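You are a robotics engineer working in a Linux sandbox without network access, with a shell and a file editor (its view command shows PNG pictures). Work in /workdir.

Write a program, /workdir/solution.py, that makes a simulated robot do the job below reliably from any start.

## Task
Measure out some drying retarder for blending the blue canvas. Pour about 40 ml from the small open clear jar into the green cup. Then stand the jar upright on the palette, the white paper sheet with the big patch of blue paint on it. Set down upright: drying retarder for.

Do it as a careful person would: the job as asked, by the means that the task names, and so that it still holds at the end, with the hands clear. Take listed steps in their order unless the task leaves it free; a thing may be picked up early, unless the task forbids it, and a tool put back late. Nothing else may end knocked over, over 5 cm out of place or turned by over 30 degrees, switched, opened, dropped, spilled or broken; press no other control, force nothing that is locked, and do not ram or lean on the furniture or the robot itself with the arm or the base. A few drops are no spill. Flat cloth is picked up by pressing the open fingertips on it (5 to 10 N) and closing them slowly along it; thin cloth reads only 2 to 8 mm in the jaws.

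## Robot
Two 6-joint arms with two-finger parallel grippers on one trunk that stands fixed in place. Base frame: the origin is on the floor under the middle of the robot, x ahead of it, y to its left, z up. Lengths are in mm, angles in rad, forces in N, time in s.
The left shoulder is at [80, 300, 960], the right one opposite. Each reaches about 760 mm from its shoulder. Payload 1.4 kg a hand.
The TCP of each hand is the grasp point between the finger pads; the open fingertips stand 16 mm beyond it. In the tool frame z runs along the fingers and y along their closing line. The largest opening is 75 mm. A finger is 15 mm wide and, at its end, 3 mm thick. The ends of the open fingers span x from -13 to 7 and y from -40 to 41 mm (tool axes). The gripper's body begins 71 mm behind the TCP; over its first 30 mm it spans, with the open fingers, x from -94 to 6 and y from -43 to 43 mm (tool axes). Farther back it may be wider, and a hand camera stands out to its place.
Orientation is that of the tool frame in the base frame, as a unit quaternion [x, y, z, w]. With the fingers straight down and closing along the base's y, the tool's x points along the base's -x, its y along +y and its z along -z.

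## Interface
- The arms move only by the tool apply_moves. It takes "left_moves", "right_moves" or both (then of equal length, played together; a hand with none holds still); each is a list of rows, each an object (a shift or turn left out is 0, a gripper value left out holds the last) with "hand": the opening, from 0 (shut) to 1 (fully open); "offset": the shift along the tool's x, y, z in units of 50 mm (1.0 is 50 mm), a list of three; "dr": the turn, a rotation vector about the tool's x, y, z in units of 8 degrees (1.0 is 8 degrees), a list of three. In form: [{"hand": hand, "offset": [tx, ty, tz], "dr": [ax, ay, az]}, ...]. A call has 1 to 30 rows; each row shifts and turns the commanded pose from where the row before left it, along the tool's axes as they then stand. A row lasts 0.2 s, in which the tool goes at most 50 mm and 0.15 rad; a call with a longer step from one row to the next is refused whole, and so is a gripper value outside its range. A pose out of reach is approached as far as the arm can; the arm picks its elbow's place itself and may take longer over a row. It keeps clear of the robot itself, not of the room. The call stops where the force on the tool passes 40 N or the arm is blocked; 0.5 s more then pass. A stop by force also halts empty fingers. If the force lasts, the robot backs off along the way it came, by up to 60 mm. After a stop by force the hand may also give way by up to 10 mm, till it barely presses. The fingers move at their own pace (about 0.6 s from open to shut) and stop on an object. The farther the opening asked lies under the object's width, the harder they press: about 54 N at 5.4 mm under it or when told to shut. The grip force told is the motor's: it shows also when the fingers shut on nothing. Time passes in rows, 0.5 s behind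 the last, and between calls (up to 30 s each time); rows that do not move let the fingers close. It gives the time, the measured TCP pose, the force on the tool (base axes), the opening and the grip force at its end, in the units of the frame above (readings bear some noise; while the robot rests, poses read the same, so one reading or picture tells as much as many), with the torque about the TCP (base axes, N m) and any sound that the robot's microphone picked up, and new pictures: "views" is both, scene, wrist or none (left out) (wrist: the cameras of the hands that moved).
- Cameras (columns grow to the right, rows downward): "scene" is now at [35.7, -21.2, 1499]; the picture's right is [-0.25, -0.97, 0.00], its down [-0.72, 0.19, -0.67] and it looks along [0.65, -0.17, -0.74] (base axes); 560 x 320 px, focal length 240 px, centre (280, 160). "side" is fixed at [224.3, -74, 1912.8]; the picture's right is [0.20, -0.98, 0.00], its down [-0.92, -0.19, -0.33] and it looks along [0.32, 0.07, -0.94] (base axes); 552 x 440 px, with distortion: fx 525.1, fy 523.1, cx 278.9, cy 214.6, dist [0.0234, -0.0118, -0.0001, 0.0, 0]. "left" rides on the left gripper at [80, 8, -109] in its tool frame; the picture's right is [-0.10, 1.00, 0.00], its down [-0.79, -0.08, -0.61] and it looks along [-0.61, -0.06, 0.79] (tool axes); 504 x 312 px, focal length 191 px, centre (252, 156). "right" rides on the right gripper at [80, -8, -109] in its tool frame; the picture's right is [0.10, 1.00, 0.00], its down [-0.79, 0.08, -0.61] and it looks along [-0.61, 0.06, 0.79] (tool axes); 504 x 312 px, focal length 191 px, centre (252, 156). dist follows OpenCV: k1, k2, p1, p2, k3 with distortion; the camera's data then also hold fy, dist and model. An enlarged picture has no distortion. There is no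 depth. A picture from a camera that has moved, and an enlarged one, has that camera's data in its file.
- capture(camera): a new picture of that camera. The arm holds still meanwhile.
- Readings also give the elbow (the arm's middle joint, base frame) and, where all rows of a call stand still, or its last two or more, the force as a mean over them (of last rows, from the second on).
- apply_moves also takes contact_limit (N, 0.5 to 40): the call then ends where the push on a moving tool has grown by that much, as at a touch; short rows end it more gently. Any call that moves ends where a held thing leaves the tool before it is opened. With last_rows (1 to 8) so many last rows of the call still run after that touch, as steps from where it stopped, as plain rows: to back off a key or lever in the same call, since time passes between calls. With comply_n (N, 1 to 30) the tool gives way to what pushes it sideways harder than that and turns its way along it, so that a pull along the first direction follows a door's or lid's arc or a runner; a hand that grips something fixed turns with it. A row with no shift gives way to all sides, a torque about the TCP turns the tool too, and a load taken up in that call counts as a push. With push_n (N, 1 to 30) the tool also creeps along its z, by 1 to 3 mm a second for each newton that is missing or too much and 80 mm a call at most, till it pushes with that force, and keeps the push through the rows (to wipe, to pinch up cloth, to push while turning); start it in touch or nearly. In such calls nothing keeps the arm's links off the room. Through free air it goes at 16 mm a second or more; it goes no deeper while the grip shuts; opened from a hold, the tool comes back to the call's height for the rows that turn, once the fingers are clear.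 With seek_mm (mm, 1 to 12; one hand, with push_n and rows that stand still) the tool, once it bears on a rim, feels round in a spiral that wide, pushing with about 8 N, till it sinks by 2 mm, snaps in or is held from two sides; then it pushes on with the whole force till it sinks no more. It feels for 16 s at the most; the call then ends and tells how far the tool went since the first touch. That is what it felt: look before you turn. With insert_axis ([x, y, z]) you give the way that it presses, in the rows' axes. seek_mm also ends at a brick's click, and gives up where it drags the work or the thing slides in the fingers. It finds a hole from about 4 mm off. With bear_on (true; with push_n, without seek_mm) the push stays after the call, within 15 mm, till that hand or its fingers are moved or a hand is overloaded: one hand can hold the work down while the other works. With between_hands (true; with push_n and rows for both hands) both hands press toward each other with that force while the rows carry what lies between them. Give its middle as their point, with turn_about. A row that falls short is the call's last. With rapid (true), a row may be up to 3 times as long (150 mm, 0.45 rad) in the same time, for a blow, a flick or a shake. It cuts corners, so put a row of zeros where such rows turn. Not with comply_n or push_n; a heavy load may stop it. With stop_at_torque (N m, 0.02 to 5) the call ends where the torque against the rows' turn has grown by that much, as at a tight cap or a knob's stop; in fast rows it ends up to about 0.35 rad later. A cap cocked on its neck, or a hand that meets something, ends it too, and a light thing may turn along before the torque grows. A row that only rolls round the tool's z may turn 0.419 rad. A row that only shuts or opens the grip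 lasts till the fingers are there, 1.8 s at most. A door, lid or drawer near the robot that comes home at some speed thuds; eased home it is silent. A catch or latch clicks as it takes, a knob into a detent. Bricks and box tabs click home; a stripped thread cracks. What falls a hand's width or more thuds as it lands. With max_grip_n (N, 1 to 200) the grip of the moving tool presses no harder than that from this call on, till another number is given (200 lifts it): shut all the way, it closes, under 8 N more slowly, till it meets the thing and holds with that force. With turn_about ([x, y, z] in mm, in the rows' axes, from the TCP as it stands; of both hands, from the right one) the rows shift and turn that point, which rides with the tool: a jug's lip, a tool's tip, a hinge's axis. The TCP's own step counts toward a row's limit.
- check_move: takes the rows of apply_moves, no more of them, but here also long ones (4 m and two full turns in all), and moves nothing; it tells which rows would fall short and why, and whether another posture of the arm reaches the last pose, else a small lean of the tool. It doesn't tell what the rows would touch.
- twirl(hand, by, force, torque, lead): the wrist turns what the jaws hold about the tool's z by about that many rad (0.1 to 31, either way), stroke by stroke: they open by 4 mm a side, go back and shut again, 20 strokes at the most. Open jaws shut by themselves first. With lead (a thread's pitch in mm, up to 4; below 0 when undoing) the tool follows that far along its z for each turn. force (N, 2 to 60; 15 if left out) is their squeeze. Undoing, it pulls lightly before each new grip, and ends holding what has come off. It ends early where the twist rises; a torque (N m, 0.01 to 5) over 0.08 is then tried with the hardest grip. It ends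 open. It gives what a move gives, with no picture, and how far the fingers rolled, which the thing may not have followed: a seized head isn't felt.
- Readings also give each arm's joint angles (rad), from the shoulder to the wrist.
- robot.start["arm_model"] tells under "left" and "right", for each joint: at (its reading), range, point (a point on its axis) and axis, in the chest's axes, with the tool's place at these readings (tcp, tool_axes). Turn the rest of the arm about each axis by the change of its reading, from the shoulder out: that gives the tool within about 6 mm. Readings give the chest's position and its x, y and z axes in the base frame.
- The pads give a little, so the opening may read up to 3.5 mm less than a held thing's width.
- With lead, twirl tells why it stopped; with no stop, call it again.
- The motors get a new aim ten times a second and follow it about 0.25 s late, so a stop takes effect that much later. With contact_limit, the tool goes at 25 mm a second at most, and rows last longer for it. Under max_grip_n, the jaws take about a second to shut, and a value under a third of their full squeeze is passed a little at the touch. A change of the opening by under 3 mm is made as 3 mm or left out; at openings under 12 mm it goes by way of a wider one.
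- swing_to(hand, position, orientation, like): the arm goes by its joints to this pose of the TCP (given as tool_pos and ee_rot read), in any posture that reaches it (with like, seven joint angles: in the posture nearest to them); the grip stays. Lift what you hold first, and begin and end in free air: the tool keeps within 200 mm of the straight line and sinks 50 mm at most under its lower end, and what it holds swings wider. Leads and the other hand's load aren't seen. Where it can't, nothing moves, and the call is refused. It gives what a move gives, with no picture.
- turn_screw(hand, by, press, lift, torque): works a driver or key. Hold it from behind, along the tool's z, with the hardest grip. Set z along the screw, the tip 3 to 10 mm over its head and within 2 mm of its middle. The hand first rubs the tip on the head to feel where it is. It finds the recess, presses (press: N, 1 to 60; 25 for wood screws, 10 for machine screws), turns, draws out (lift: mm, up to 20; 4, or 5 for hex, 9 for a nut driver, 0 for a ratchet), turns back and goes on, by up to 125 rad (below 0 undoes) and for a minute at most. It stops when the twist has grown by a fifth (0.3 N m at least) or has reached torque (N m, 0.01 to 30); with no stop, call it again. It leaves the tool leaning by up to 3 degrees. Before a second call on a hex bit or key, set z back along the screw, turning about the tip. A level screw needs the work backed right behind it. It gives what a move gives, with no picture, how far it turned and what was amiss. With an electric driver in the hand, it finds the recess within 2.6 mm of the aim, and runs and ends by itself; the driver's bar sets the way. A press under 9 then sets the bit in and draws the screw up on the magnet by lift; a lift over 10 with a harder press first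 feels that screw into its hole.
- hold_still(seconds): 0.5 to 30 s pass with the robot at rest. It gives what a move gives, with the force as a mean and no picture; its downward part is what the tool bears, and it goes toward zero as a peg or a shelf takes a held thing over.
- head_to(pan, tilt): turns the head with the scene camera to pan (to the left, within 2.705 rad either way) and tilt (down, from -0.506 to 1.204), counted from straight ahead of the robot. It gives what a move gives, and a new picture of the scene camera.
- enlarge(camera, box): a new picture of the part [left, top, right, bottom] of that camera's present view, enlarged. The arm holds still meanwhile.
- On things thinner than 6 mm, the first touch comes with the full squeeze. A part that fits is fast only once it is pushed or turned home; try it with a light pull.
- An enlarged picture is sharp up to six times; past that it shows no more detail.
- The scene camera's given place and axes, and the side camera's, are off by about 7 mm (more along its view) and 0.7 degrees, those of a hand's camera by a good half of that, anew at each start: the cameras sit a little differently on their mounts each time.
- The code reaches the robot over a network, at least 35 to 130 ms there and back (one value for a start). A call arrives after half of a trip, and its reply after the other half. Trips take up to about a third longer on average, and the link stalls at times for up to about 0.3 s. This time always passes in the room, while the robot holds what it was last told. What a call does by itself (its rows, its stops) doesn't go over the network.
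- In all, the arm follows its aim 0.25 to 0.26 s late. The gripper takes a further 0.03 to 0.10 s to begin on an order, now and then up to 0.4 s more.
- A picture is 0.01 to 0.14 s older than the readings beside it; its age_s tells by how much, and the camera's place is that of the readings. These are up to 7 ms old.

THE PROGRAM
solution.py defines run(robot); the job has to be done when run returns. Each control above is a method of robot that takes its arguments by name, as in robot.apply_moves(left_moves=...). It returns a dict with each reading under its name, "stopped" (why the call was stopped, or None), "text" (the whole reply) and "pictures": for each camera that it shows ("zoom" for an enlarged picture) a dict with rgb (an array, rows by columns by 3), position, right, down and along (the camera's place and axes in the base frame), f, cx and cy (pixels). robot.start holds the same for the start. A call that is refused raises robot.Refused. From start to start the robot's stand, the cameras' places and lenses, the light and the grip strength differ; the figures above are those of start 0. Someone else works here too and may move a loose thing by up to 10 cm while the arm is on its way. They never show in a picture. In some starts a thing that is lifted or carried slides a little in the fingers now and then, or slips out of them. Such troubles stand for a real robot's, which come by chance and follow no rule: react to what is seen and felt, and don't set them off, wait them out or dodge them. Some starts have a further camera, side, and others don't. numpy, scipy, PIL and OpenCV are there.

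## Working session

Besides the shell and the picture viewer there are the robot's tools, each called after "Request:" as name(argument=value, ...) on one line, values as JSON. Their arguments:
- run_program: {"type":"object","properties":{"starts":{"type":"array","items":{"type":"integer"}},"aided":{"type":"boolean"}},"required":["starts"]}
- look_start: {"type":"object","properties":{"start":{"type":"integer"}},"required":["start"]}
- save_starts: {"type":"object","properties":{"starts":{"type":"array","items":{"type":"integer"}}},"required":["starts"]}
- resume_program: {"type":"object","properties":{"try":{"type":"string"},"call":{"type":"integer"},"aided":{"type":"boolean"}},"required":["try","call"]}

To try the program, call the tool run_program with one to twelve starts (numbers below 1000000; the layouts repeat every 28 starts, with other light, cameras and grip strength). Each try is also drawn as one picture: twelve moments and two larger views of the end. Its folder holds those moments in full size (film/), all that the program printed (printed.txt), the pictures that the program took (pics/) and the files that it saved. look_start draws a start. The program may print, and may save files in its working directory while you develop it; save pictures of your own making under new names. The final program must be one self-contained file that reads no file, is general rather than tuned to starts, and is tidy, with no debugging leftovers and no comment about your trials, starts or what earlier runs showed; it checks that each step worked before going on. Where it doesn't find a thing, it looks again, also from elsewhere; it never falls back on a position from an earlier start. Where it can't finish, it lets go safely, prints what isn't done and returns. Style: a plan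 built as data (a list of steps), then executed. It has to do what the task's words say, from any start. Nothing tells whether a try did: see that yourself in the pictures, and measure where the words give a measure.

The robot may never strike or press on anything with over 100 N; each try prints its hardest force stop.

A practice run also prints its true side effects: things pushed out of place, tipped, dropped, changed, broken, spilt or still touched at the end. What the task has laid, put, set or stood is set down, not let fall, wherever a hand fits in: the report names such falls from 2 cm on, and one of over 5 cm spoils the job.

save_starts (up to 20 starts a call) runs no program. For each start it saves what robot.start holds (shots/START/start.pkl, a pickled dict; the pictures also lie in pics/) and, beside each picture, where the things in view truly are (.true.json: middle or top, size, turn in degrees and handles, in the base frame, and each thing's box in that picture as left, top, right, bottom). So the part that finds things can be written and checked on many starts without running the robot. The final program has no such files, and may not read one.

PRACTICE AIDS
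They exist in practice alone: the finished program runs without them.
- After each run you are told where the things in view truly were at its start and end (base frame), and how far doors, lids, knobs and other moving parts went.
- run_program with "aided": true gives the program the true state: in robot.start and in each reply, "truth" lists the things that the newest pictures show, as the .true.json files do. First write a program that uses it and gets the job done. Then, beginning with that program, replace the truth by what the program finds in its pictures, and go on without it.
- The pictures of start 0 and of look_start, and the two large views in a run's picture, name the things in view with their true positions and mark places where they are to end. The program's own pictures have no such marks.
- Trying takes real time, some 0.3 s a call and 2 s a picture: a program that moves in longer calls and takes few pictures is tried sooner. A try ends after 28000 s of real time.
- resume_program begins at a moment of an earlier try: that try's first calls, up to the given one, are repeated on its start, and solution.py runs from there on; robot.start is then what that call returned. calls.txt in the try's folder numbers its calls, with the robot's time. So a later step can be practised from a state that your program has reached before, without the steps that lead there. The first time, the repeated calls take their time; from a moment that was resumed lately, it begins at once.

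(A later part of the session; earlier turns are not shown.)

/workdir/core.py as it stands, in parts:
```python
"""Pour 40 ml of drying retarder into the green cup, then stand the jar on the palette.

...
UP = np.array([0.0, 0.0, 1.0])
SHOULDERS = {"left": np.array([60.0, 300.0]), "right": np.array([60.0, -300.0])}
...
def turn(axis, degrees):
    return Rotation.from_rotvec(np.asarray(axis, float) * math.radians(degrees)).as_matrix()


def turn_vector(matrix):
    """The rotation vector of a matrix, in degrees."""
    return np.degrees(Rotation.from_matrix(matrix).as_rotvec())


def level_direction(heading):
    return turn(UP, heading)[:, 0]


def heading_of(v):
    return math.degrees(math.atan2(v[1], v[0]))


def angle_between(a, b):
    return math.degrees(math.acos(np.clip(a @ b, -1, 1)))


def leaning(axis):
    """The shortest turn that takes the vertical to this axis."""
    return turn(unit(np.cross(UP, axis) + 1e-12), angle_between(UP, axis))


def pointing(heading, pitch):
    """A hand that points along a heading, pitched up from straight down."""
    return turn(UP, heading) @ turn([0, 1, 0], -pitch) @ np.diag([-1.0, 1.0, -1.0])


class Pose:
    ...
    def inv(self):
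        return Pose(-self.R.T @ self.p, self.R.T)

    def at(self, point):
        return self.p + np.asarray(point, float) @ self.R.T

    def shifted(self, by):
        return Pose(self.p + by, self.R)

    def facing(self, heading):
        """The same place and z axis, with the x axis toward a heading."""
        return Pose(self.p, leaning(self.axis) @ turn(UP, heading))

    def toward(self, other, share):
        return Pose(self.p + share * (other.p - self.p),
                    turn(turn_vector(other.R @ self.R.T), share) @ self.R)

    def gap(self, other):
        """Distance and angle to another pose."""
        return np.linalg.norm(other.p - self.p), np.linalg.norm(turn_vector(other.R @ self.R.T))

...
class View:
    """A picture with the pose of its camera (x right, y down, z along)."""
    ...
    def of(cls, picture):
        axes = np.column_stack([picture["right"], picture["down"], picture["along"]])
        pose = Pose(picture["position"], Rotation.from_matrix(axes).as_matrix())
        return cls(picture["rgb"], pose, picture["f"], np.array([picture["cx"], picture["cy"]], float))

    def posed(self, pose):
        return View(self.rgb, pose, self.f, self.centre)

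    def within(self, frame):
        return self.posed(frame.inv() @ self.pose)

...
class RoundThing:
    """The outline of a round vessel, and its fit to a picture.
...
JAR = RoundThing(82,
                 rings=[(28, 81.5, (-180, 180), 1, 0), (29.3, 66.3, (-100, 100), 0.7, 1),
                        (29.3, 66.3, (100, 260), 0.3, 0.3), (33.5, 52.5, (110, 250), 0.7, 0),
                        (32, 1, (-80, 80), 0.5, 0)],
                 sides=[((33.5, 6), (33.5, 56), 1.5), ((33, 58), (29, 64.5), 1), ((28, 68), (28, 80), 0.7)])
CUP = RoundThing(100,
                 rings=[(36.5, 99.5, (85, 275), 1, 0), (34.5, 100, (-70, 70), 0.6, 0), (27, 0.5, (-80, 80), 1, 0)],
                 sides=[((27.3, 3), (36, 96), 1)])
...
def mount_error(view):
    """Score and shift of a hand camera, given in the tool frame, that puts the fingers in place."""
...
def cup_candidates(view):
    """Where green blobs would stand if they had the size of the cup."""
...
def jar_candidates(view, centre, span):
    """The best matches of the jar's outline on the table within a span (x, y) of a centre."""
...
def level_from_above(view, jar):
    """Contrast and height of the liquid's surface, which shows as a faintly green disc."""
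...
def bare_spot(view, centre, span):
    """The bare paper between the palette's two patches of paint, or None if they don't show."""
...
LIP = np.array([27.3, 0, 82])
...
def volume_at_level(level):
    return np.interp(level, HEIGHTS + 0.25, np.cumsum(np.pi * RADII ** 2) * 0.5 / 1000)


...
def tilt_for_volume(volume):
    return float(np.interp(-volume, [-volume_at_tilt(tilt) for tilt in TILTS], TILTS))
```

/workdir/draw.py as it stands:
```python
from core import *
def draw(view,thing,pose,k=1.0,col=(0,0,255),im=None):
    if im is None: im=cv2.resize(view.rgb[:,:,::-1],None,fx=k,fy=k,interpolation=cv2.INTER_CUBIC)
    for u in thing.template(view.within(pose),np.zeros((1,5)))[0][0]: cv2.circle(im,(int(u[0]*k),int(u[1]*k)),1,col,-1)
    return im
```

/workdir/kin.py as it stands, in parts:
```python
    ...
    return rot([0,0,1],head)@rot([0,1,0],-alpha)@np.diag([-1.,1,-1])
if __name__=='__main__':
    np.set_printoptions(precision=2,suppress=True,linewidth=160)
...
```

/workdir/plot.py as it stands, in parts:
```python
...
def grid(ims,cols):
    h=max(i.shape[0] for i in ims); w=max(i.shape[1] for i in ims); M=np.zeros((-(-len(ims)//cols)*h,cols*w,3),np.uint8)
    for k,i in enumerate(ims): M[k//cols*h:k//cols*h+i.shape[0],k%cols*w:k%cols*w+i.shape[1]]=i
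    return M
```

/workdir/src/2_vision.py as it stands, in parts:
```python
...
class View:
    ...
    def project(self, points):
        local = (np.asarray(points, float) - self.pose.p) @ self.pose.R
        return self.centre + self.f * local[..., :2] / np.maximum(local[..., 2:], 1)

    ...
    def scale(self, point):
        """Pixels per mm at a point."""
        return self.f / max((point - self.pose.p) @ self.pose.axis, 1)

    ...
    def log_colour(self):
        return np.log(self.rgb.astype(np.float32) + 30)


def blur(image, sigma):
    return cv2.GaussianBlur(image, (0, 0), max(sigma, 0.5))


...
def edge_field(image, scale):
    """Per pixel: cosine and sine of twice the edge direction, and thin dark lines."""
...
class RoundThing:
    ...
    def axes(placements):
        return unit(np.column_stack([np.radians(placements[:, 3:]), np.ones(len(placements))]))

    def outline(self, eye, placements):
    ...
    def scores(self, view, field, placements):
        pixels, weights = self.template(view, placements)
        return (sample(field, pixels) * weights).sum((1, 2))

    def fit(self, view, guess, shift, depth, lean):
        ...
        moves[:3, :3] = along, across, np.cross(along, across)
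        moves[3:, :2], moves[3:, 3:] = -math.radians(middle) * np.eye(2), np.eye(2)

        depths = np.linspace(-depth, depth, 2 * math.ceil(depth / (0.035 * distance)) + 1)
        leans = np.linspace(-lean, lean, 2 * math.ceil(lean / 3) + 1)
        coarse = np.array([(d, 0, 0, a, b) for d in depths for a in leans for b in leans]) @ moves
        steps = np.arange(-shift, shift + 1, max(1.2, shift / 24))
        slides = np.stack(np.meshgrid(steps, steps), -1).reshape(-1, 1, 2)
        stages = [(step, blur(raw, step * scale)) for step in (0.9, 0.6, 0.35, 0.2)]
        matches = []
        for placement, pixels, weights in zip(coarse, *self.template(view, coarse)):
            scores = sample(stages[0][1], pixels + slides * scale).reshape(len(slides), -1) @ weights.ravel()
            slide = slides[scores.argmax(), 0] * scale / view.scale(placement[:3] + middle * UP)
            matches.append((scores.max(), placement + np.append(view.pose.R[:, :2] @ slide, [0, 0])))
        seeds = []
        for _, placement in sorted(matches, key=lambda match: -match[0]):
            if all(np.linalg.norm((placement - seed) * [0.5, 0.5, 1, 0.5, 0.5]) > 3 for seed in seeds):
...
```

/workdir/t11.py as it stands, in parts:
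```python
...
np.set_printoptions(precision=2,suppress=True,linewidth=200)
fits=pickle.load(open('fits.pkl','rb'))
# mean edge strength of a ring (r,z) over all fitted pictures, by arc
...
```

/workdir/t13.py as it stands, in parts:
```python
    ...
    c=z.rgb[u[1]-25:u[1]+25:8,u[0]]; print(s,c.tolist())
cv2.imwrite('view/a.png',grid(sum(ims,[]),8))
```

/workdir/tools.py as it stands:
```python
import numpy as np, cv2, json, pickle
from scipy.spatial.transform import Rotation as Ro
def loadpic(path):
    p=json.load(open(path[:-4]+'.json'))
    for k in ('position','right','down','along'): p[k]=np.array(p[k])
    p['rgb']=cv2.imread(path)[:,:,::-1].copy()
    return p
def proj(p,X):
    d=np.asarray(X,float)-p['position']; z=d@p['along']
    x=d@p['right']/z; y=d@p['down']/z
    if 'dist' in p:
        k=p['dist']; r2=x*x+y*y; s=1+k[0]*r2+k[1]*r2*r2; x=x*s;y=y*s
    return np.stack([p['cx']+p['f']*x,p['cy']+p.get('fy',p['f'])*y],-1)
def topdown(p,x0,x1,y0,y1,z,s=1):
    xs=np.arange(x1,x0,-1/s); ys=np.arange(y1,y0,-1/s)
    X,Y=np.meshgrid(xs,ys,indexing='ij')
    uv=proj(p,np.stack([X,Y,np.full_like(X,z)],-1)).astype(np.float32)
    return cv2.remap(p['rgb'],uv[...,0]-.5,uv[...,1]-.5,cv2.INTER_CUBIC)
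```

```bash
cd /workdir/src; cat > 4_robot.py <<'E'
# ------------------------------------------------------------------ the robot

class Setback(Exception):
    """A step did not work; the plan can be taken up again at an earlier step."""


class Failure(Exception):
    """The job cannot be finished."""


def eased(count):
    share = np.arange(1, count + 1) / count
    return share * share * (3 - 2 * share)


class Hand:
    """One arm. Its joints are soft, so the command leads the pose by whatever gets it there."""

    def __init__(self, robot, side):
        self.robot, self.side = robot, side
        self.skew = np.eye(3)      # from the tool's axes as read to its true ones
        self.mount = None          # how far the camera sits off its given place
        self.load = None           # the held jar in the tool frame
        self.sag = Pose()          # the part of the lead that bears the load
        self.note(robot.start)
        self.command = self.reading
        self.wide = View.of(robot.start["pictures"][side])
        self.camera = self.reading.inv() @ self.wide.pose

    def note(self, reply):
        rotation = Rotation.from_quat(reply[self.side + "_ee_rot"]).as_matrix()
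        self.reading = Pose(reply[self.side + "_tool_pos"], rotation)
        self.opening = reply[self.side + "_opening"]
        if reply["stopped"] or "out of reach" in reply["text"]:
            self.command = self.reading

    @property
    def pose(self):
        return self.reading @ Pose(R=self.skew)

    @property
    def jar(self):
        return self.pose @ self.load

    @property
    def lead(self):
        return self.reading.inv() @ self.command

    def play(self, rows):
        reply = self.robot.apply_moves(**{self.side + "_moves": rows})
        self.note(reply)
        if self.load is not None and (self.opening < 55 or "left the tool" in reply["text"]):
            self.load = None
            raise Setback("the jar slipped out of the fingers")
        if reply["stopped"]:
            raise Setback(f"the {self.side} arm stopped: {reply['stopped']}")

    def send(self, commands):
        steps = [a.inv() @ b for a, b in zip([self.command] + commands, commands)]
        rows = [{"offset": (s.p / 50).tolist(), "dr": (turn_vector(s.R) / 8).tolist()} for s in steps]
        for first in range(0, len(rows), 30):
            for step in steps[first:first + 30]:
                self.command = self.command @ step
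            self.play(rows[first:first + 30])

    def follow(self, path):
        shift, rotation = self.command.p - self.pose.p, self.command.R @ self.pose.R.T
        self.send([Pose(pose.p + shift, rotation @ pose.R) for pose in path])

    def move(self, target, pace=30):
        """Go straight to a pose, by at most pace mm a row."""
        distance, angle = self.pose.gap(target)
        count = max(1, math.ceil(1.5 * max(distance, 5.5 * angle) / pace))
        self.follow([self.pose.toward(target, share) for share in eased(count)])

    def reach(self, target, within=3.0, pace=30):
        """Go to a pose and work off what friction leaves undone."""
        for _ in range(4):
            self.move(target, pace)
            distance, angle = self.pose.gap(target)
            if distance < within and angle < within / 2:
                return
        if distance > within + 12:
            raise Setback(f"the {self.side} hand ended {distance:.0f} mm off its goal")

    def rest(self, seconds):
        self.play([{}] * round(seconds / 0.2))

    def grip(self, opening):
        self.play([{"hand": opening}])

    def look(self, point, radius):
        camera = self.camera if self.mount is None else self.camera.shifted(self.mount)
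        box = self.wide.posed(self.pose @ camera).box(point, radius)
        view = View.of(self.robot.enlarge(camera=self.side, box=box)["pictures"]["zoom"])
        self.reading = view.pose @ self.camera.inv()
        return view.posed(self.pose @ camera)

    def calibrate(self):
        """Place the camera by the open fingers in its picture."""
        if self.mount is None:
            score, shift = mount_error(self.look(self.pose.at([-12, 0, -5]), 50).within(self.pose))
            if score > 0.7:
                self.mount = shift

    def level_by(self, standing):
        """Correct the hand's axes by a thing that stands upright, and give its true pose."""
        relative = self.pose.inv() @ standing
        self.skew = self.reading.R.T @ leaning(standing.axis).T @ self.pose.R
        return self.pose @ relative


class Head:
    def __init__(self, robot):
        self.robot, self.wide = robot, None

    def turn_to(self, pan):
        self.wide = View.of(self.robot.head_to(pan=pan, tilt=0.85)["pictures"]["scene"])

    def look(self, point, radius):
        return View.of(self.robot.enlarge(camera="scene", box=self.wide.box(point, radius))["pictures"]["zoom"])

    def search(self, finder, name):
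        """Run a finder with the head as it stands, then from other directions."""
        for pan in (None, 0.0, 0.35, -0.35):
            if pan is not None:
                self.turn_to(pan)
            found = finder() if self.wide else None
            if found is not None:
                return found
        raise Failure(f"{name} is nowhere to be seen")


E
cat > 5_job.py <<'E'
# ------------------------------------------------------------------ the job

GRIP_PITCH = {"left": 50, "right": 35}      # degrees up from straight down
GRIP_POINT = np.array([6.0, 0.0, 34.0])     # the TCP in the jar's frame, x away from the arm
APPROACH = [((-75, 0, 95), (42, 30, 6)),    # stops short of the grip, and the search at each
            ((-70, 0, 6), (14, 14, 3)),
            ((-36, 0, 1), (8, 8, 3)),
            ((0, 0, 0), (7, 7, 3))]
POUR_HEADING = 20                           # degrees left of the way from the shoulder to the cup
POUR_SIDE = 62                              # the jar tips this far left of the hand's heading
SEEN = 0.3                                  # the least score of a thing that is really there


class Job:
    def __init__(self, robot):
        self.head = Head(robot)
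        self.hands = {side: Hand(robot, side) for side in SHOULDERS}
        self.cup = self.jar = self.spot = None      # as the head last saw them
        self.home = None                            # where the jar first stood
        self.offset = np.zeros(3)                   # from the head's places to the gripping hand's
        self.full = self.volume = None              # ml in the jar at first and now

    # ---- looking

    def find_cup(self):
        for guess in cup_candidates(self.head.wide):
            score, cup = CUP.fit(self.head.look(guess.at(50 * UP), 90), guess, 16, 60, 0)
            if score > SEEN:
                return cup

    def find_jar(self):
        middle = np.array([520, 0, self.cup.p[2]])
        for guess in jar_candidates(self.head.look(middle, 230), middle, (200, 330)):
            view = self.head.look(guess.at(41 * UP), 70)
            score, jar = JAR.fit(view, guess, 10, 25, 0)
            contrast, level = level_from_above(view, jar)
            if score > SEEN:
                self.volume = volume_at_level(level)
                return jar

    def find_spot(self):
        return bare_spot(self.head.wide, np.array([600, 0, self.cup.p[2]]), (300, 600))

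    def survey(self):
        self.head.turn_to(0.0)
        self.cup = self.head.search(self.find_cup, "the green cup")
        self.jar = self.head.search(self.find_jar, "the jar")
        self.spot = self.head.search(self.find_spot, "the palette")
        if self.home is None:
            self.home, self.full = self.jar, self.volume

    # ---- handling

    def park(self, side):
        hand, out = self.hands[side], np.sign(SHOULDERS[side][1])
        hand.move(hand.pose.shifted(max(0, 985 - hand.pose.p[2]) * UP), 45)
        hand.move(Pose([340, out * 450, 1050], pointing(out * 28, 55)), 45)

    def clear_hands(self):
        for side in self.hands:
            self.park(side)

    def take_jar(self, side):
        hand = self.hands[side]
        heading = heading_of(self.jar.p[:2] - SHOULDERS[side])
        jar, grip = self.jar.facing(heading), Pose(GRIP_POINT, pointing(0, GRIP_PITCH[side]))
        for stop, search in APPROACH:
            hand.reach(jar @ grip.shifted(stop), 2.5 if stop[2] < 10 else 8)
            hand.calibrate()
            score, seen = JAR.fit(hand.look(jar.at(41 * UP), 52 + search[0]), jar, *search)
            if score < SEEN:
                raise Setback("the jar is not where it was")
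            jar = hand.level_by(seen)
        if hand.pose.gap(jar @ grip)[0] > 3.5:
            hand.reach(jar @ grip, 2.5)
        hand.grip(0)
        if not 60 < hand.opening < 71:
            raise Setback("the fingers did not close on the jar")
        hand.load = hand.pose.inv() @ jar
        self.check_load(hand)
        self.offset = hand.jar.p - self.jar.p
        unloaded = hand.lead
        hand.reach(hand.pose.shifted(45 * UP), 5, 12)
        hand.sag = unloaded.inv() @ hand.lead
        self.check_load(hand)

    def check_load(self, hand):
        view = hand.look(hand.jar.at(41 * UP), 60)
        score, jar = JAR.fit(view, hand.jar, 10, 7, 3)
        hand.load = hand.pose.inv() @ jar
        return view

    def carry(self, hand, jar_pose, within=6, pace=25):
        hand.reach(jar_pose @ hand.load.inv(), within, pace)

    def set_down(self, side, place):
        hand = self.hands[side]
        place = Pose(place).facing(heading_of(place[:2] - SHOULDERS[side]))
        self.carry(hand, place.shifted(60 * UP))
        self.check_load(hand)
        self.carry(hand, place.shifted(18 * UP), 3, 12)
        hand.move(place @ hand.load.inv(), 6)
        relaxed = hand.command @ hand.sag.inv()
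        hand.send([hand.command.toward(relaxed, share) for share in eased(6)])
        for _ in range(5):
            height = hand.pose.p[2]
            hand.move(hand.pose.shifted(-8 * UP), 4)
            if height - hand.pose.p[2] < 2.5:
                break
        else:
            raise Setback("the jar did not meet the table")
        hand.move(hand.pose.shifted(8 * UP), 4)
        hand.load = None
        hand.grip(1)
        away = hand.pose.shifted(-75 * place.R[:, 0] + 40 * UP)
        hand.move(away, 15)
        self.park(side)

    def put_back(self, side):
        self.set_down(side, self.home.p + self.offset)

    def stand_on_palette(self, side):
        self.set_down(side, np.append(self.spot[:2], self.jar.p[2]) + self.offset)

    # ---- pouring

    def over_cup(self, cup, tilt):
        """The jar's pose at a tilt, with its lip over the cup and its body clear of the rim."""
        t = math.radians(max(tilt, 1))
        under = min(6 / math.sin(t) + 38 / math.tan(t), 82 * math.cos(t) + 6 * math.sin(t))
        lip, tipped = np.array([-9, 0, CUP.height + max(under + 16, 34)]), turn([0, 1, 0], tilt)
        return cup @ Pose(lip - tipped @ LIP, tipped @ turn(UP, -POUR_SIDE))

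    def beside_cup(self, cup, tilt):
        return cup @ Pose([-130, 0, CUP.height + 35], turn(UP, -POUR_SIDE) @ turn([0, 1, 0], tilt))

    def tip(self, hand, cup, start, end, degrees_per_row):
        count = math.ceil(1.5 * abs(end - start) / degrees_per_row)
        hand.follow([self.over_cup(cup, start + share * (end - start)) @ hand.load.inv() for share in eased(count)])

    def sight_cup(self, hand, cup, search):
        score, seen = CUP.fit(hand.look(cup.at(50 * UP), 60 + search[0]), cup, *search)
        if score < SEEN:
            raise Setback("the cup is not where it was")
        return seen

    def pour(self, side, ml):
        hand = self.hands[side]
        heading = heading_of(self.cup.p[:2] - SHOULDERS[side]) + POUR_HEADING + POUR_SIDE
        cup = self.cup.shifted(self.offset).facing(heading)
        inward = -50 * level_direction(heading_of(hand.jar.p[:2] - SHOULDERS[side]))
        hand.move(hand.pose.shifted(inward + 85 * UP))
        self.carry(hand, self.beside_cup(cup, 20))
        cup = hand.level_by(self.sight_cup(hand, cup, (40, 30, 6)))
        self.carry(hand, self.beside_cup(cup, 20), 3)
        self.check_load(hand)
        brim = tilt_for_volume(self.volume)
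        for amount in (22, ml):
            goal = tilt_for_volume(self.volume - amount)
            self.carry(hand, self.over_cup(cup, 20))
            self.tip(hand, cup, 20, brim - 8, 5)
            self.carry(hand, self.over_cup(cup, brim - 8), 4)
            self.probe(hand, cup)
            self.tip(hand, cup, brim - 8, goal - 1.5, 1.5)
            for _ in range(6):
                short = goal - angle_between(UP, hand.jar.axis)
                if short < 0.3:
                    break
                pivot = Pose(hand.jar.at(LIP @ turn(UP, -POUR_SIDE)), cup.R)
                hand.move(pivot @ Pose(R=turn([0, 1, 0], 0.8 * short)) @ pivot.inv() @ hand.pose, 5)
            hand.rest(4)
            self.probe(hand, cup)
            self.tip(hand, cup, goal, 20, 4)
            self.carry(hand, self.beside_cup(cup, 20), 3)
            self.check_load(hand)
        self.carry(hand, self.beside_cup(cup, 0))


E
cat > ../dbg.py <<'E'
# ---- development wrapper
import pickle
np.set_printoptions(precision=1,suppress=True,linewidth=200)
REC=[]; TRUTH={}; STATE={'n':0}
class Spy:
    def __init__(s,robot): s._r=robot; s.start=robot.start; s.Refused=robot.Refused; s.see(robot.start)
    def see(s,r):
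        for t in r.get('truth') or []:
            o=TRUTH.get(t['name'])
            if o and t['name'] in ('mixing cup','palette sheet') and np.linalg.norm(np.subtract(o['centre'],t['centre']))>4: print('  !! moved',t['name'],o['centre'],t['centre'])
            TRUTH[t['name']]=t
    def __getattr__(s,n):
        def f(**k):
            r=getattr(s._r,n)(**k); STATE['n']+=1; s.see(r)
            if 'time' in r: STATE['t']=r['time']
            for l in r['text'].split('\n'):
                if any(w in l for w in ('out of reach','stopped','sound','heard')): print('  |',STATE['n'],l[:150])
            REC.append(('call',STATE['n'],n,{a:b for a,b in r.items() if a not in('pictures','truth','text')},TRUTH.get('drying retarder jar')))
            return r
        return f
def pk(p): return (p.p,p.R)
def rec(kind,view,**k): REC.append((kind,STATE['n'],dict(pose=pk(view.pose),f=view.f,centre=view.centre),k,dict(TRUTH)))
_fit=RoundThing.fit
def fit(self,view,guess,*search):
    sc,p=_fit(self,view,guess,*search); rec('fit',view,thing='jar' if self is JAR else 'cup',guess=pk(guess),out=pk(p),score=sc,search=search)
    d=guess.inv()@p
    if VERBOSE: print('   fit',STATE['n'],'jar' if self is JAR else 'cup','%.2f'%sc,d.p,turn_vector(d.R)[:2])
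    return sc,p
RoundThing.fit=fit
VERBOSE=False
def probe(self,hand,cup):
    v=hand.look(cup.at(50*UP),75); sc,c=CUP.fit(v,cup,15,15,6)
    v=hand.look(hand.jar.at(41*UP),60); sj,j=JAR.fit(v,hand.jar,8,7,3)
    t=TRUTH.get('drying retarder jar',{})
    print('   probe',STATE['n'],'read %.1f'%angle_between(UP,hand.jar.axis),'bycup %.1f'%angle_between(c.axis,hand.jar.axis),'both %.1f'%angle_between(c.axis,j.axis),'true',t.get('tilt'),'sc %.2f %.2f'%(sc,sj),'lip',(c.inv()@hand.jar).at(LIP@turn(UP,-POUR_SIDE)))
Job.probe=probe
def run(robot):
    job=Job(Spy(robot))
    try:
        for name,*a in [('clear_hands',),('survey',),('take_jar','left'),('pour','left',40),('put_back','left'),('survey',),('take_jar','right'),('stand_on_palette','right'),('survey',)]:
            getattr(job,name)(*a); t=TRUTH.get('drying retarder jar',{})
            if name=='survey': print('survey',STATE['n'],'vol %.1f'%job.volume,'jar',job.jar.p,'spot',job.spot,t.get('centre'))
            if name=='take_jar': h=job.hands[a[0]]; print(name,STATE['n'],'tcp in jar',h.load.inv().p,'skew',turn_vector(h.skew),'mount',h.mount,'sag',h.sag.p,'open',h.opening)
    except (Setback,Failure) as e: print('ENDED',name,STATE['n'],e)
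    finally: print('t',STATE.get('t')); pickle.dump(REC,open('rec.pkl','wb'))
E
cd ..; cat > build.sh <<'E'
cd /workdir; cat src/[1-5]_*.py > core.py; cat core.py dbg.py > solution.py; python3 -c "import solution"
E
sh build.sh; sed -i 's/^VERBOSE=False/VERBOSE=True/' solution.py
```

```text
(no output)
```

Request:
run_program(starts=[0], aided=true)

```text
start 0: the program ran to its end; ended at 43 s after 37 calls; force stops 0; side effects: retarder is still touched; picture: runs/011_start0/film.png
truly, at the start (base frame, mm): drying retarder jar middle [543.0, -119.0, 901.0], turned 82.0 degrees; mixing cup middle [580.0, 200.0, 910.0], turned 90.0 degrees; palette sheet middle [645.0, -324.0, 862.0], its own corners [[823.0, -362.0, 860.0], [622.0, -143.0, 860.0], [476.0, -287.0, 896.0], [668.0, -504.0, 860.0]], 100% lying open; reading glasses middle [523.0, 309.0, 876.0], turned 139.0 degrees; glasses right arm middle [527.0, 321.0, 865.0], turned to 0.0 degrees (shut 0.0, open 87.0); glasses left arm middle [541.0, 321.0, 865.0], turned to -0.0 degrees (shut 0.0, open 77.0); blue flat brush middle [490.0, 189.0, 866.0], turned -94.0 degrees; blue flat brush bristles middle [483.0, 84.0, 864.0], turned to 0.3 degrees (shut 0.0, open 55.0); rinse water tub middle [695.0, 331.0, 919.0], turned 147.0 degrees; drying retarder jar lid middle [615.0, -519.0, 867.0], turned 90.0 degrees; clear dust cap middle [712.0, -470.0, 876.0], turned 90.0 degrees; titanium white tube cap middle [775.0, -486.0, 880.0], turned 78.0 degrees; titanium white paint tube middle [757.0, -548.0, 871.0], turned 78.0 degrees; mist bottle middle [836.0, 242.0, 897.0], turned -20.0 degrees; mist bottle pump head middle [836.0, 242.0, 907.0], turned -20.0 degrees; mist bottle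 button middle [836.0, 242.0, 957.0], slid to -0.0 (shut 0.0, open 6.0)
truly, at the end (base frame, mm): drying retarder jar middle [531.0, 33.0, 1041.0], turned 114.0 degrees; mixing cup middle [580.0, 200.0, 910.0], turned 90.0 degrees; palette sheet middle [645.0, -324.0, 862.0], its own corners [[823.0, -362.0, 860.0], [622.0, -143.0, 860.0], [476.0, -287.0, 896.0], [668.0, -504.0, 860.0]], 100% lying open; blue flat brush bristles middle [483.0, 84.0, 864.0], turned to 0.3 degrees (shut 0.0, open 55.0); blue flat brush middle [490.0, 189.0, 866.0], turned -94.0 degrees; reading glasses middle [523.0, 309.0, 876.0], turned 139.0 degrees; glasses right arm middle [527.0, 321.0, 865.0], turned to 0.0 degrees (shut 0.0, open 87.0); glasses left arm middle [541.0, 321.0, 865.0], turned to -0.0 degrees (shut 0.0, open 77.0); drying retarder jar lid middle [615.0, -519.0, 867.0], turned 90.0 degrees; blue canvas middle [828.0, -100.0, 878.0], turned 131.0 degrees; rinse water tub middle [695.0, 331.0, 919.0], turned 147.0 degrees; mist bottle button middle [836.0, 242.0, 957.0], slid to -0.0 (shut 0.0, open 6.0); mist bottle pump head middle [836.0, 242.0, 907.0], turned -20.0 degrees; mist bottle middle [836.0, 242.0, 897.0], turned -20.0 degrees; clear dust cap middle [712.0, -470.0, 876.0], turned 90.0 degrees; black canvas label middle [924.0, 175.0, 861.0], its own corners [[911.0, 86.0, 868.0], [994.0, 234.0, 860.0], [938.0, 265.0, 860.0], [855.0, 117.0, 869.0]], 100% lying open
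truly, parts that move: glasses right arm turns from 0 (shut) to 87 (open) degrees: 0 at the start, 0 to 0 on the way, 0 at the end; glasses left arm turns from 0 (shut) to 77 (open) degrees: -0 at the start, -0 to -0 on the way, -0 at the end; blue flat brush bristles turns from 0 (shut) to 55 (open) degrees: 0.3 at the start, 0.3 to 0.3 on the way, 0.3 at the end; mist bottle button slides from 0 (shut) to 6 (open) mm: -0 at the start, -0 to -0 on the way, -0 at the end
   fit 6 cup 0.64 [-24.3  -8.9  15.5] [0. 0.]
   fit 8 jar 0.50 [ 1.2  0.5 -0.3] [0. 0.]
survey 8 vol 89.5 jar [ 546.2 -119.5  867.2] spot [ 590.  -292.6  867.5] [543.0, -119.0, 901.0]
   fit 11 jar 0.43 [ -4.4 -11.2   2.3] [-1.6 -0.8]
   fit 15 jar 0.40 [-3.5 -1.3  1.7] [-1.2  0.1]
   fit 19 jar 0.36 [11.1  7.3 -2.6] [ 0.8 -0.7]
   fit 22 jar 0.35 [-2.  -2.1  0.3] [-0.6  0.3]
   fit 28 jar 0.38 [-1.7 -0.   1.5] [0. 0.]
   fit 32 jar 0.39 [1.5 0.3 0.6] [0.  0.2]
take_jar 32 tcp in jar [ 5.5 -0.5 29.2] skew [-1.7  1.1  2. ] mount [-2.2  3.6  8.4] sag [3.4 0.6 6.3] open 65.7
  | 34 left hand out of reach, approached as far as the arm can: row 12 (row 12: the arm can't take that pose from this posture; short by 13.0 mm and 0.07 ra
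  | 35 left hand out of reach, approached as far as the arm can: row 2 (row 2: the arm can't take that pose from this posture; short by 6.0 mm and 0.035 rad)
  | 36 left hand out of reach, approached as far as the arm can: row 2 (row 2: the arm can't take that pose from this posture; short by 10.0 mm and 0.052 rad
  | 37 left hand out of reach, approached as far as the arm can: row 2 (row 2: the arm can't take that pose from this posture; short by 8.0 mm and 0.052 rad)
ENDED pour 37 the left hand ended 46 mm off its goal
t 42.7
```

```bash
cd /workdir; ls runs/011_start0 runs/011_start0/pics | head -60 | tr '\n' ' '; cat > show.py <<'E'
from core import *
from draw import draw
from plot import grid
import pickle,sys,glob
def records(run): return pickle.load(open(f'runs/{run}/rec.pkl','rb'))
def view_of(run,r):
    f=glob.glob(f'runs/{run}/pics/{r[1]:03d}_*.png')[0]
    return View(cv2.imread(f)[:,:,::-1].copy(),Pose(*r[2]['pose']),r[2]['f'],r[2]['centre'])
def overlay(run,r,k=1.0):
    v=view_of(run,r); im=draw(v,JAR if r[3]['thing']=='jar' else CUP,Pose(*r[3]['out']),k)
    if v.rgb.shape[1]==504: im=im[::-1,::-1].copy()
    cv2.putText(im,'%s %d %.2f'%(run,r[1],r[3]['score']),(5,15),0,.5,(0,255,255),2); return im
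if __name__=='__main__':
    run=sys.argv[1]; sel=[int(a) for a in sys.argv[2:]]
    ims=[overlay(run,r) for r in records(run) if r[0]=='fit' and (not sel or r[1] in sel)]
    cv2.imwrite('view/a.png',grid(ims,3 if len(ims)<10 else 4))
E
python3 show.py 011_start0 11 15 19 22 28 32
```

```text
runs/011_start0: calls.txt film film.png pics printed.txt rec.pkl solution.py  runs/011_start0/pics: 000_left.json 000_left.png 000_right.json 000_right.png 000_scene.json 000_scene.png 000_side.json 000_side.png 006_scene.json 006_scene.png 007_zoom.json 007_zoom.png 008_zoom.json 008_zoom.png 009_zoom.json 009_zoom.png 012_zoom.json 012_zoom.png 013_zoom.json 013_zoom.png 016_zoom.json 016_zoom.png 017_zoom.json 017_zoom.png 021_zoom.json 021_zoom.png 022_zoom.json 022_zoom.png 025_zoom.json 025_zoom.png 032_zoom.json 032_zoom.png 037_zoom.json 037_zoom.png Traceback (most recent call last):
  File "/workdir/show.py", line 15, in <module>
    ims=[overlay(run,r) for r in records(run) if r[0]=='fit' and (not sel or r[1] in sel)]
         ~~~~~~~^^^^^^^
  File "/workdir/show.py", line 10, in overlay
    v=view_of(run,r); im=draw(v,JAR if r[3]['thing']=='jar' else CUP,Pose(*r[3]['out']),k)
  File "/workdir/show.py", line 7, in view_of
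    f=glob.glob(f'runs/{run}/pics/{r[1]:03d}_*.png')[0]
      ~~~~~~~~~~~~~~~~~~~~~~~~~~~~~~~~~~~~~~~~~~~~~~^^^
IndexError: list index out of range
```

View /workdir/view/a.png

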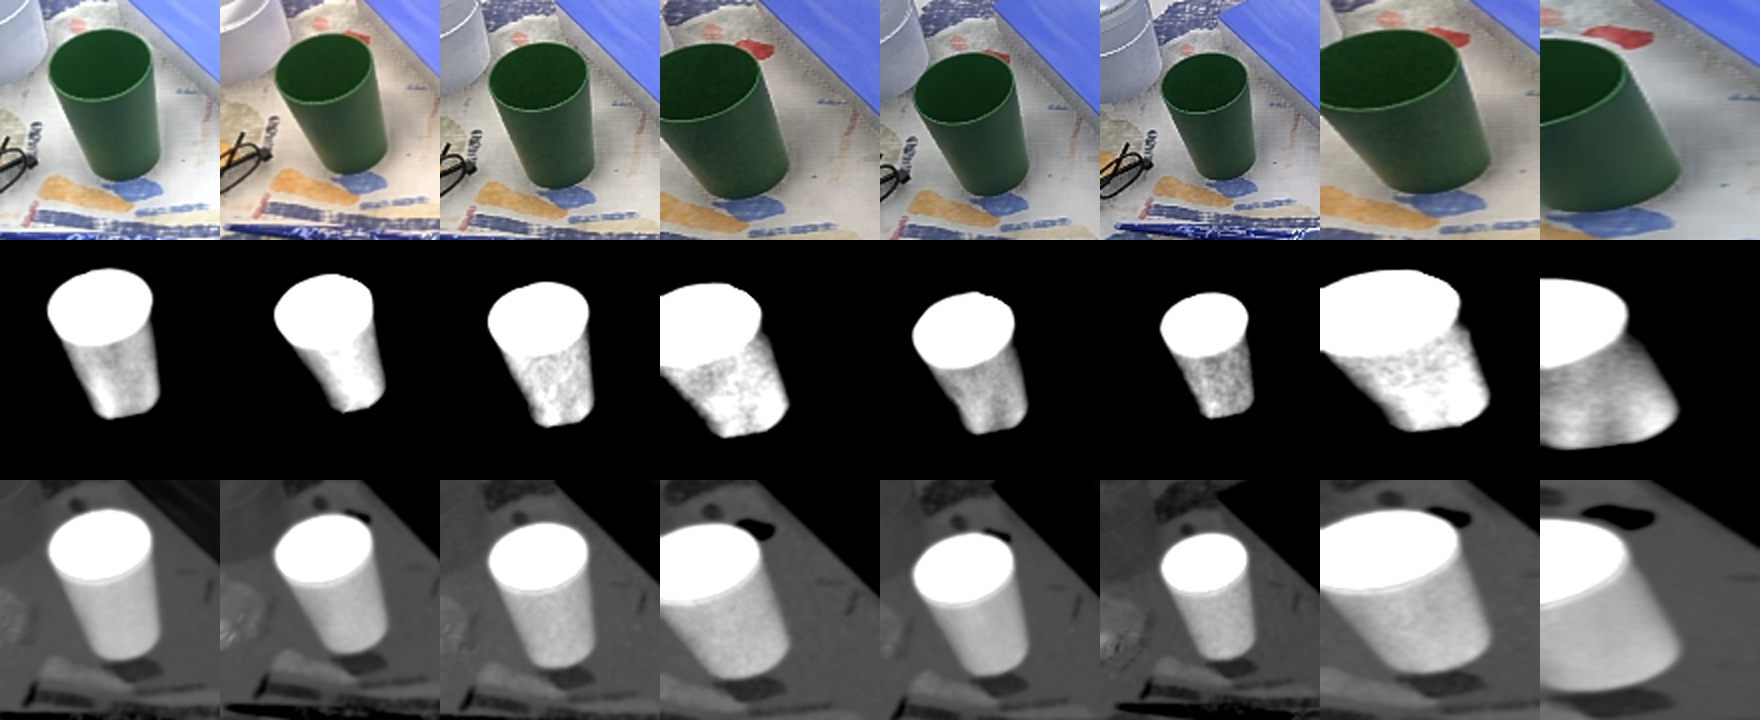

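```bash
cd /workdir; cat runs/011_start0/calls.txt | cut -c1-150 | head -24; python3 - <<'E'
s=open('show.py').read()
s=s.replace("""    f=glob.glob(f'runs/{run}/pics/{r[1]:03d}_*.png')[0]
""","""    fs=[f for f in sorted(glob.glob(f'runs/{run}/pics/*.png')) if '/000_' not in f]
    n=sum(1 for c in records(run) if c[0]=='call' and c[1]<=r[1] and c[2] in('enlarge','capture','head_to')); f=fs[n-1]
""").replace("import pickle,sys,glob","import pickle,sys,glob,functools").replace("def records","@functools.cache\ndef records")
open('show.py','w').write(s)
E
python3 show.py 011_start0 11 15 19 22 28 32
```

```text
1 1.4 s apply_moves
2 4.3 s apply_moves
3 5.7 s apply_moves
4 8.6 s apply_moves
5 9.9 s head_to
6 9.9 s enlarge
7 10.2 s enlarge
8 10.8 s enlarge
9 17.2 s apply_moves
10 17.3 s enlarge
11 17.4 s enlarge
12 20.7 s apply_moves
13 21.4 s apply_moves
14 21.5 s enlarge
15 21.6 s enlarge
16 22.9 s apply_moves
17 23.7 s apply_moves
18 23.7 s enlarge
19 23.8 s enlarge
20 25.3 s apply_moves
21 26.0 s apply_moves
22 26.1 s enlarge
23 27.1 s apply_moves
24 27.9 s apply_moves
```

View /workdir/view/a.png

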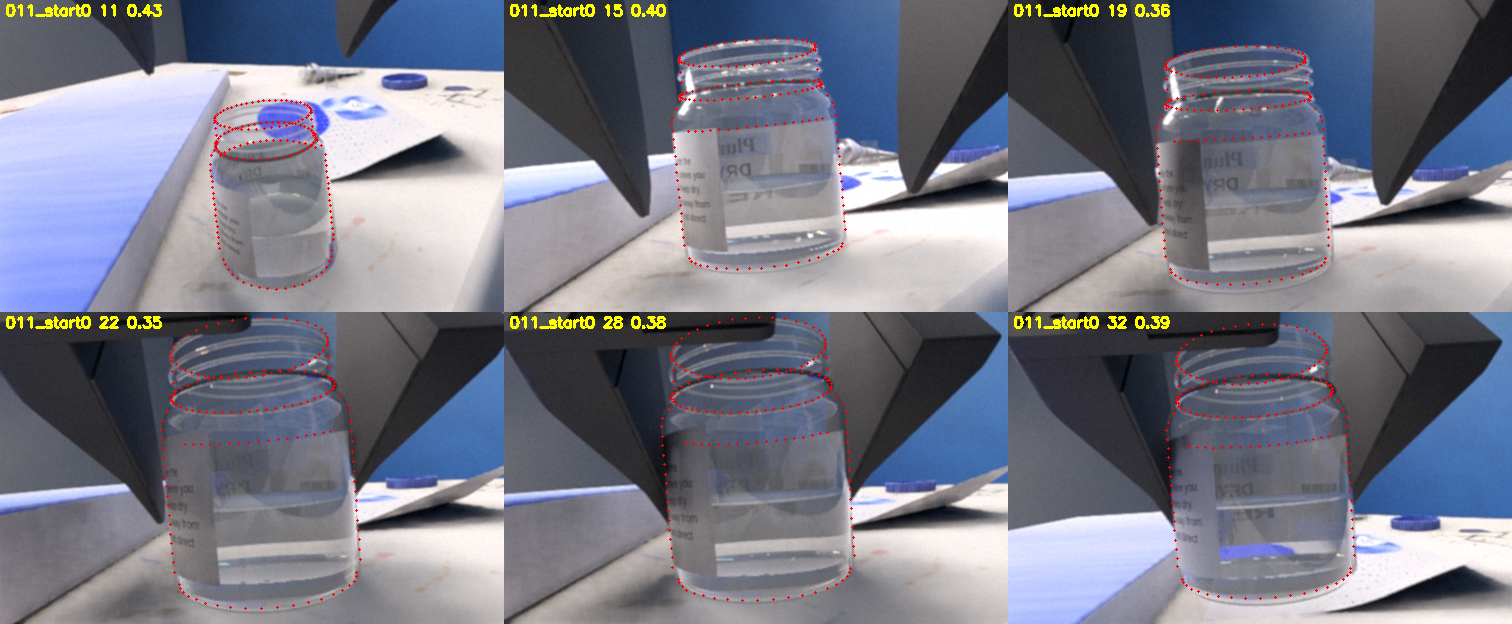

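```bash
cd /workdir; cat > t14.py <<'E'
from show import *
R=records('011_start0'); ims=[]
for n in (19,32):
    r=[r for r in R if r[0]=='fit' and r[1]==n][0]; v=view_of('011_start0',r); P=Pose(*r[3]['out'])
    w=v.within(P); w=w.within(Pose(R=turn(UP,heading_of(w.pose.p))))
    ys=np.arange(-42,42,.1); zs=np.arange(92,-10,-.1); Y,Z=np.meshgrid(ys,zs)
    im=cv2.remap(v.rgb[:,:,::-1],*(w.project(np.dstack([0*Y+33.5**2/w.pose.p[0],Y,Z]))-.5).astype(np.float32).transpose(2,0,1),cv2.INTER_CUBIC)
    im=np.clip(im*1.6,0,255).astype(np.uint8)
    pts=JAR.outline(w.pose.p,np.zeros((1,5)))[0][0]; e=w.pose.p; t=(33.5**2/e[0]-e[0])/(pts[:,0]-e[0]); q=e+(pts-e)*t[:,None]
    for x,y,z in q: cv2.circle(im,(int((y+42)*10),int((92-z)*10)),2,(0,0,255),-1)
    ims.append(im)
cv2.imwrite('view/a.png',np.hstack(ims))
E
python3 t14.py
```

```text
(no output)
```

View /workdir/view/a.png

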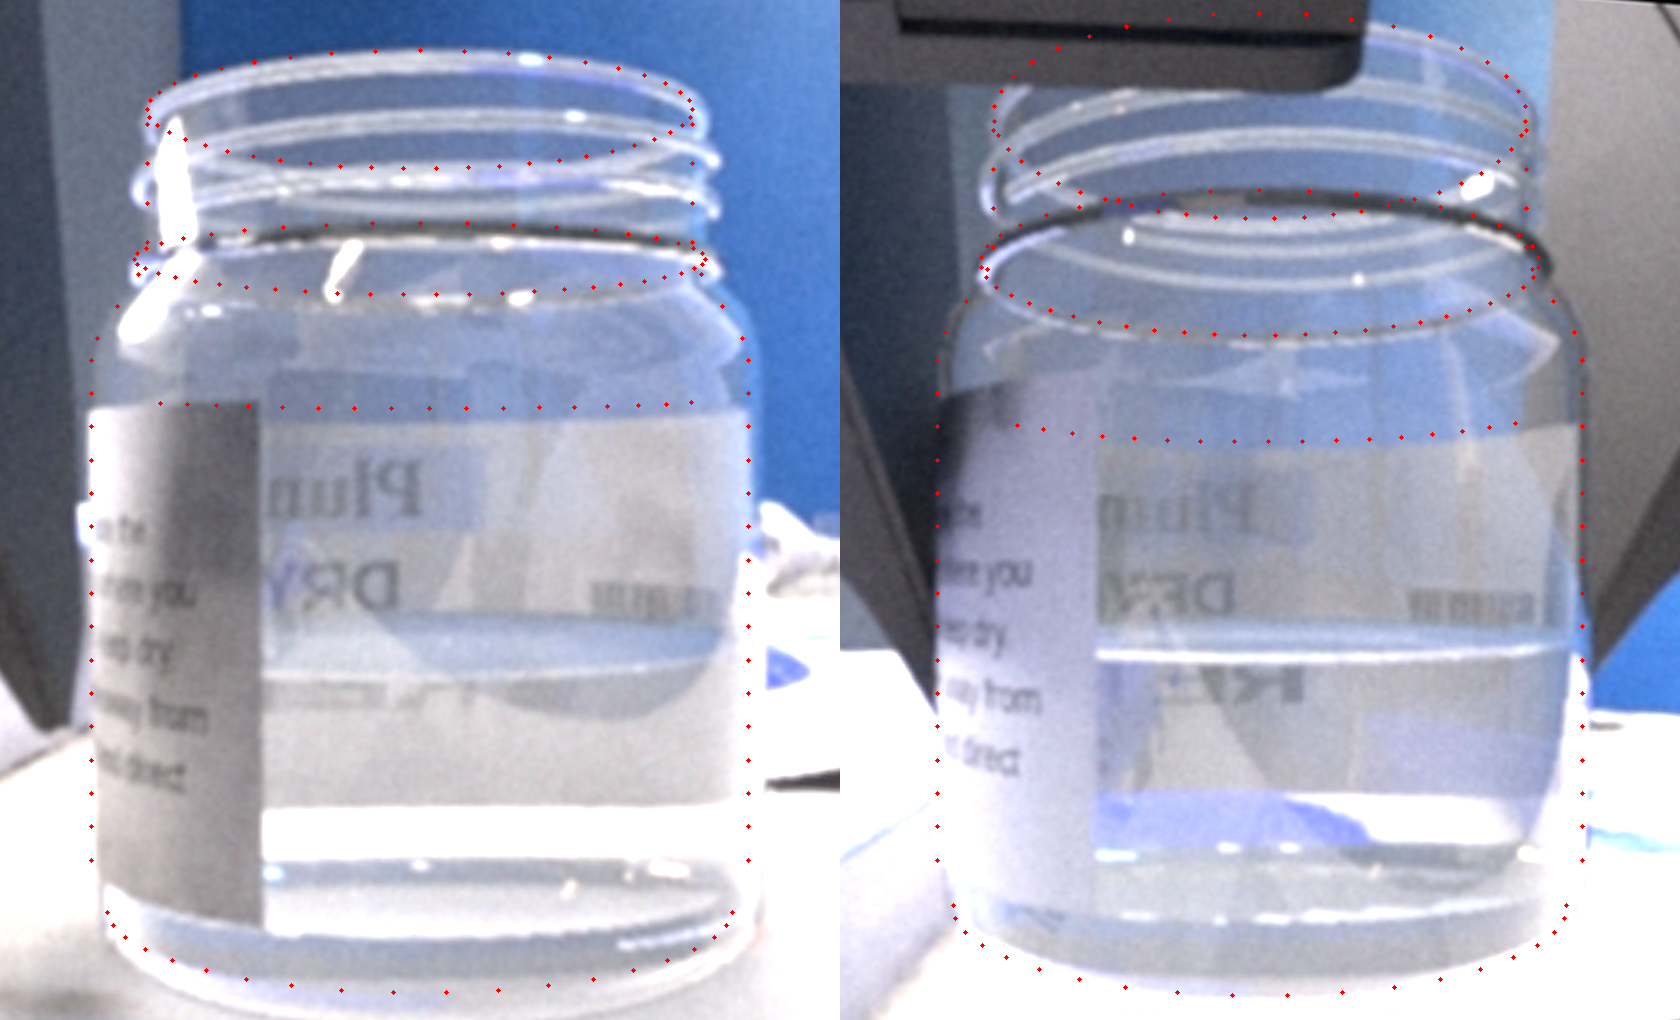

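```bash
cd /workdir; sed -i 's/for step in (0.9, 0.6, 0.35, 0.2)\]/for step in (1.0, 0.7, 0.45)]/' src/2_vision.py; sh build.sh; cat > t15.py <<'E'
from show import *
from tools import loadpic
np.set_printoptions(precision=2,suppress=True,linewidth=200)
data=[(View.of(loadpic(f)),Pose(v[:3],leaning(JAR.axes(v[None])[0])),i%3>0) for i,(f,v) in enumerate(pickle.load(open('fits.pkl','rb')))]
data+=[(view_of('011_start0',r),Pose(*r[3]['out']),True) for r in records('011_start0') if r[0]=='fit' and r[3]['thing']=='jar' and r[1]>10]
JAR.rings=[(27.8,81,(-180,180),1,0),(29.2,66,(-100,100),.7,1),(29.2,66,(100,260),.3,.3),(33.5,52.5,(110,250),.7,0),(31.5,0,(-80,80),.5,0)]
for it in range(3):
    res=[JAR.fit(v,p,3,5,2*l) for v,p,l in data]; data=[(v,r[1],l) for (v,p,l),r in zip(data,res)]
    sc=np.array([r[0] for r in res]); print('scores',sc[0:24:3].mean(),sc[1:24:3].mean(),sc[2:24:3].mean(),sc[24:])
    F=[(v.within(p),blur(edge_field(v.log_colour(),v.scale(p.at(45*UP))),.45*v.scale(p.at(45*UP)))) for v,p,l in data]
    val=lambda rings,sides: np.mean([RoundThing(82,rings,sides).scores(v,f,np.zeros((1,5)))[0] for v,f in F])
    new=[]
    for k,(r,z,*rest) in enumerate(JAR.rings):
        c=[(val([(r+a,z+b,*rest)],[]),round(r+a,1),round(z+b,1)) for a in (np.arange(-1.2,1.3,.4) if k!=3 else [0]) for b in np.arange(-1.6,1.7,.4)]
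        b=max(c); print(' ring',k,np.array(b)); new.append((b[1],b[2],*rest))
    JAR.rings=new
    for k,(lo,hi,w) in enumerate(JAR.sides):
        b=max((val([],[((lo[0]+a,lo[1]),(hi[0]+b,hi[1]),w)]),lo[0]+a,hi[0]+b) for a in np.arange(-1.2,1.3,.3) for b in np.arange(-1.2,1.3,.3)); print(' side',k,np.array(b))
        if k: JAR.sides[k]=((b[1],lo[1]),(b[2],hi[1]),w)
for name,ring in (('labtop near',(33.5,52.5,(-80,80),1,0)),('labbot far',(33.5,7,(110,250),1,0)),('thread',(29,73,(-80,80),1,0)),('bottom far',(31,0,(110,250),1,0)),('inner near',(31,5,(-80,80),1,0))):
    print(name,np.array(max((val([(ring[0]+a,ring[1]+b,*ring[2:])],[]),ring[0]+a,ring[1]+b) for a in (-1,0,1) for b in np.arange(-3,3,.5))))
E
python3 t15.py
```

```text
scores 0.4453614687180624 0.3966929278158101 0.48475862612574083 [0.41 0.34 0.31 0.31 0.33 0.34]
 ring 0 [ 0.36 27.8  81.4 ]
 ring 1 [ 0.56 29.2  66.  ]
 ring 2 [ 0.34 28.   66.8 ]
 ring 3 [ 0.45 33.5  52.1 ]
 ring 4 [ 0.38 32.3   0.8 ]
 side 0 [ 0.44 33.5  33.2 ]
 side 1 [ 0.33 32.4  28.4 ]
 side 2 [ 0.31 28.3  28.6 ]
scores 0.4564399326974452 0.42977969746667083 0.48941793090310715 [0.42 0.36 0.33 0.32 0.33 0.34]
 ring 0 [ 0.37 27.8  81.4 ]
 ring 1 [ 0.56 29.2  66.  ]
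 ring 2 [ 0.38 27.6  67.2 ]
 ring 3 [ 0.45 33.5  51.7 ]
 ring 4 [ 0.39 32.7   1.2 ]
 side 0 [ 0.44 33.5  33.2 ]
 side 1 [ 0.33 32.1  28.1 ]
 side 2 [ 0.34 28.6  28.9 ]
scores 0.46118491425987496 0.4365464122807846 0.48304746711358826 [0.42 0.37 0.33 0.32 0.32 0.34]
 ring 0 [ 0.37 27.8  81.4 ]
 ring 1 [ 0.56 29.2  66.  ]
 ring 2 [ 0.38 27.6  66.8 ]
 ring 3 [ 0.46 33.5  51.7 ]
 ring 4 [ 0.39 32.7   1.2 ]
 side 0 [ 0.44 33.5  33.5 ]
 side 1 [ 0.32 32.1  28.1 ]
 side 2 [ 0.34 28.9  28.9 ]
labtop near [ 0.15 32.5  51.5 ]
labbot far [ 0.15 32.5   4.5 ]
thread [ 0.23 28.   74.  ]
bottom far [ 0.13 30.   -1.  ]
inner near [ 0.29 32.    2.  ]
```

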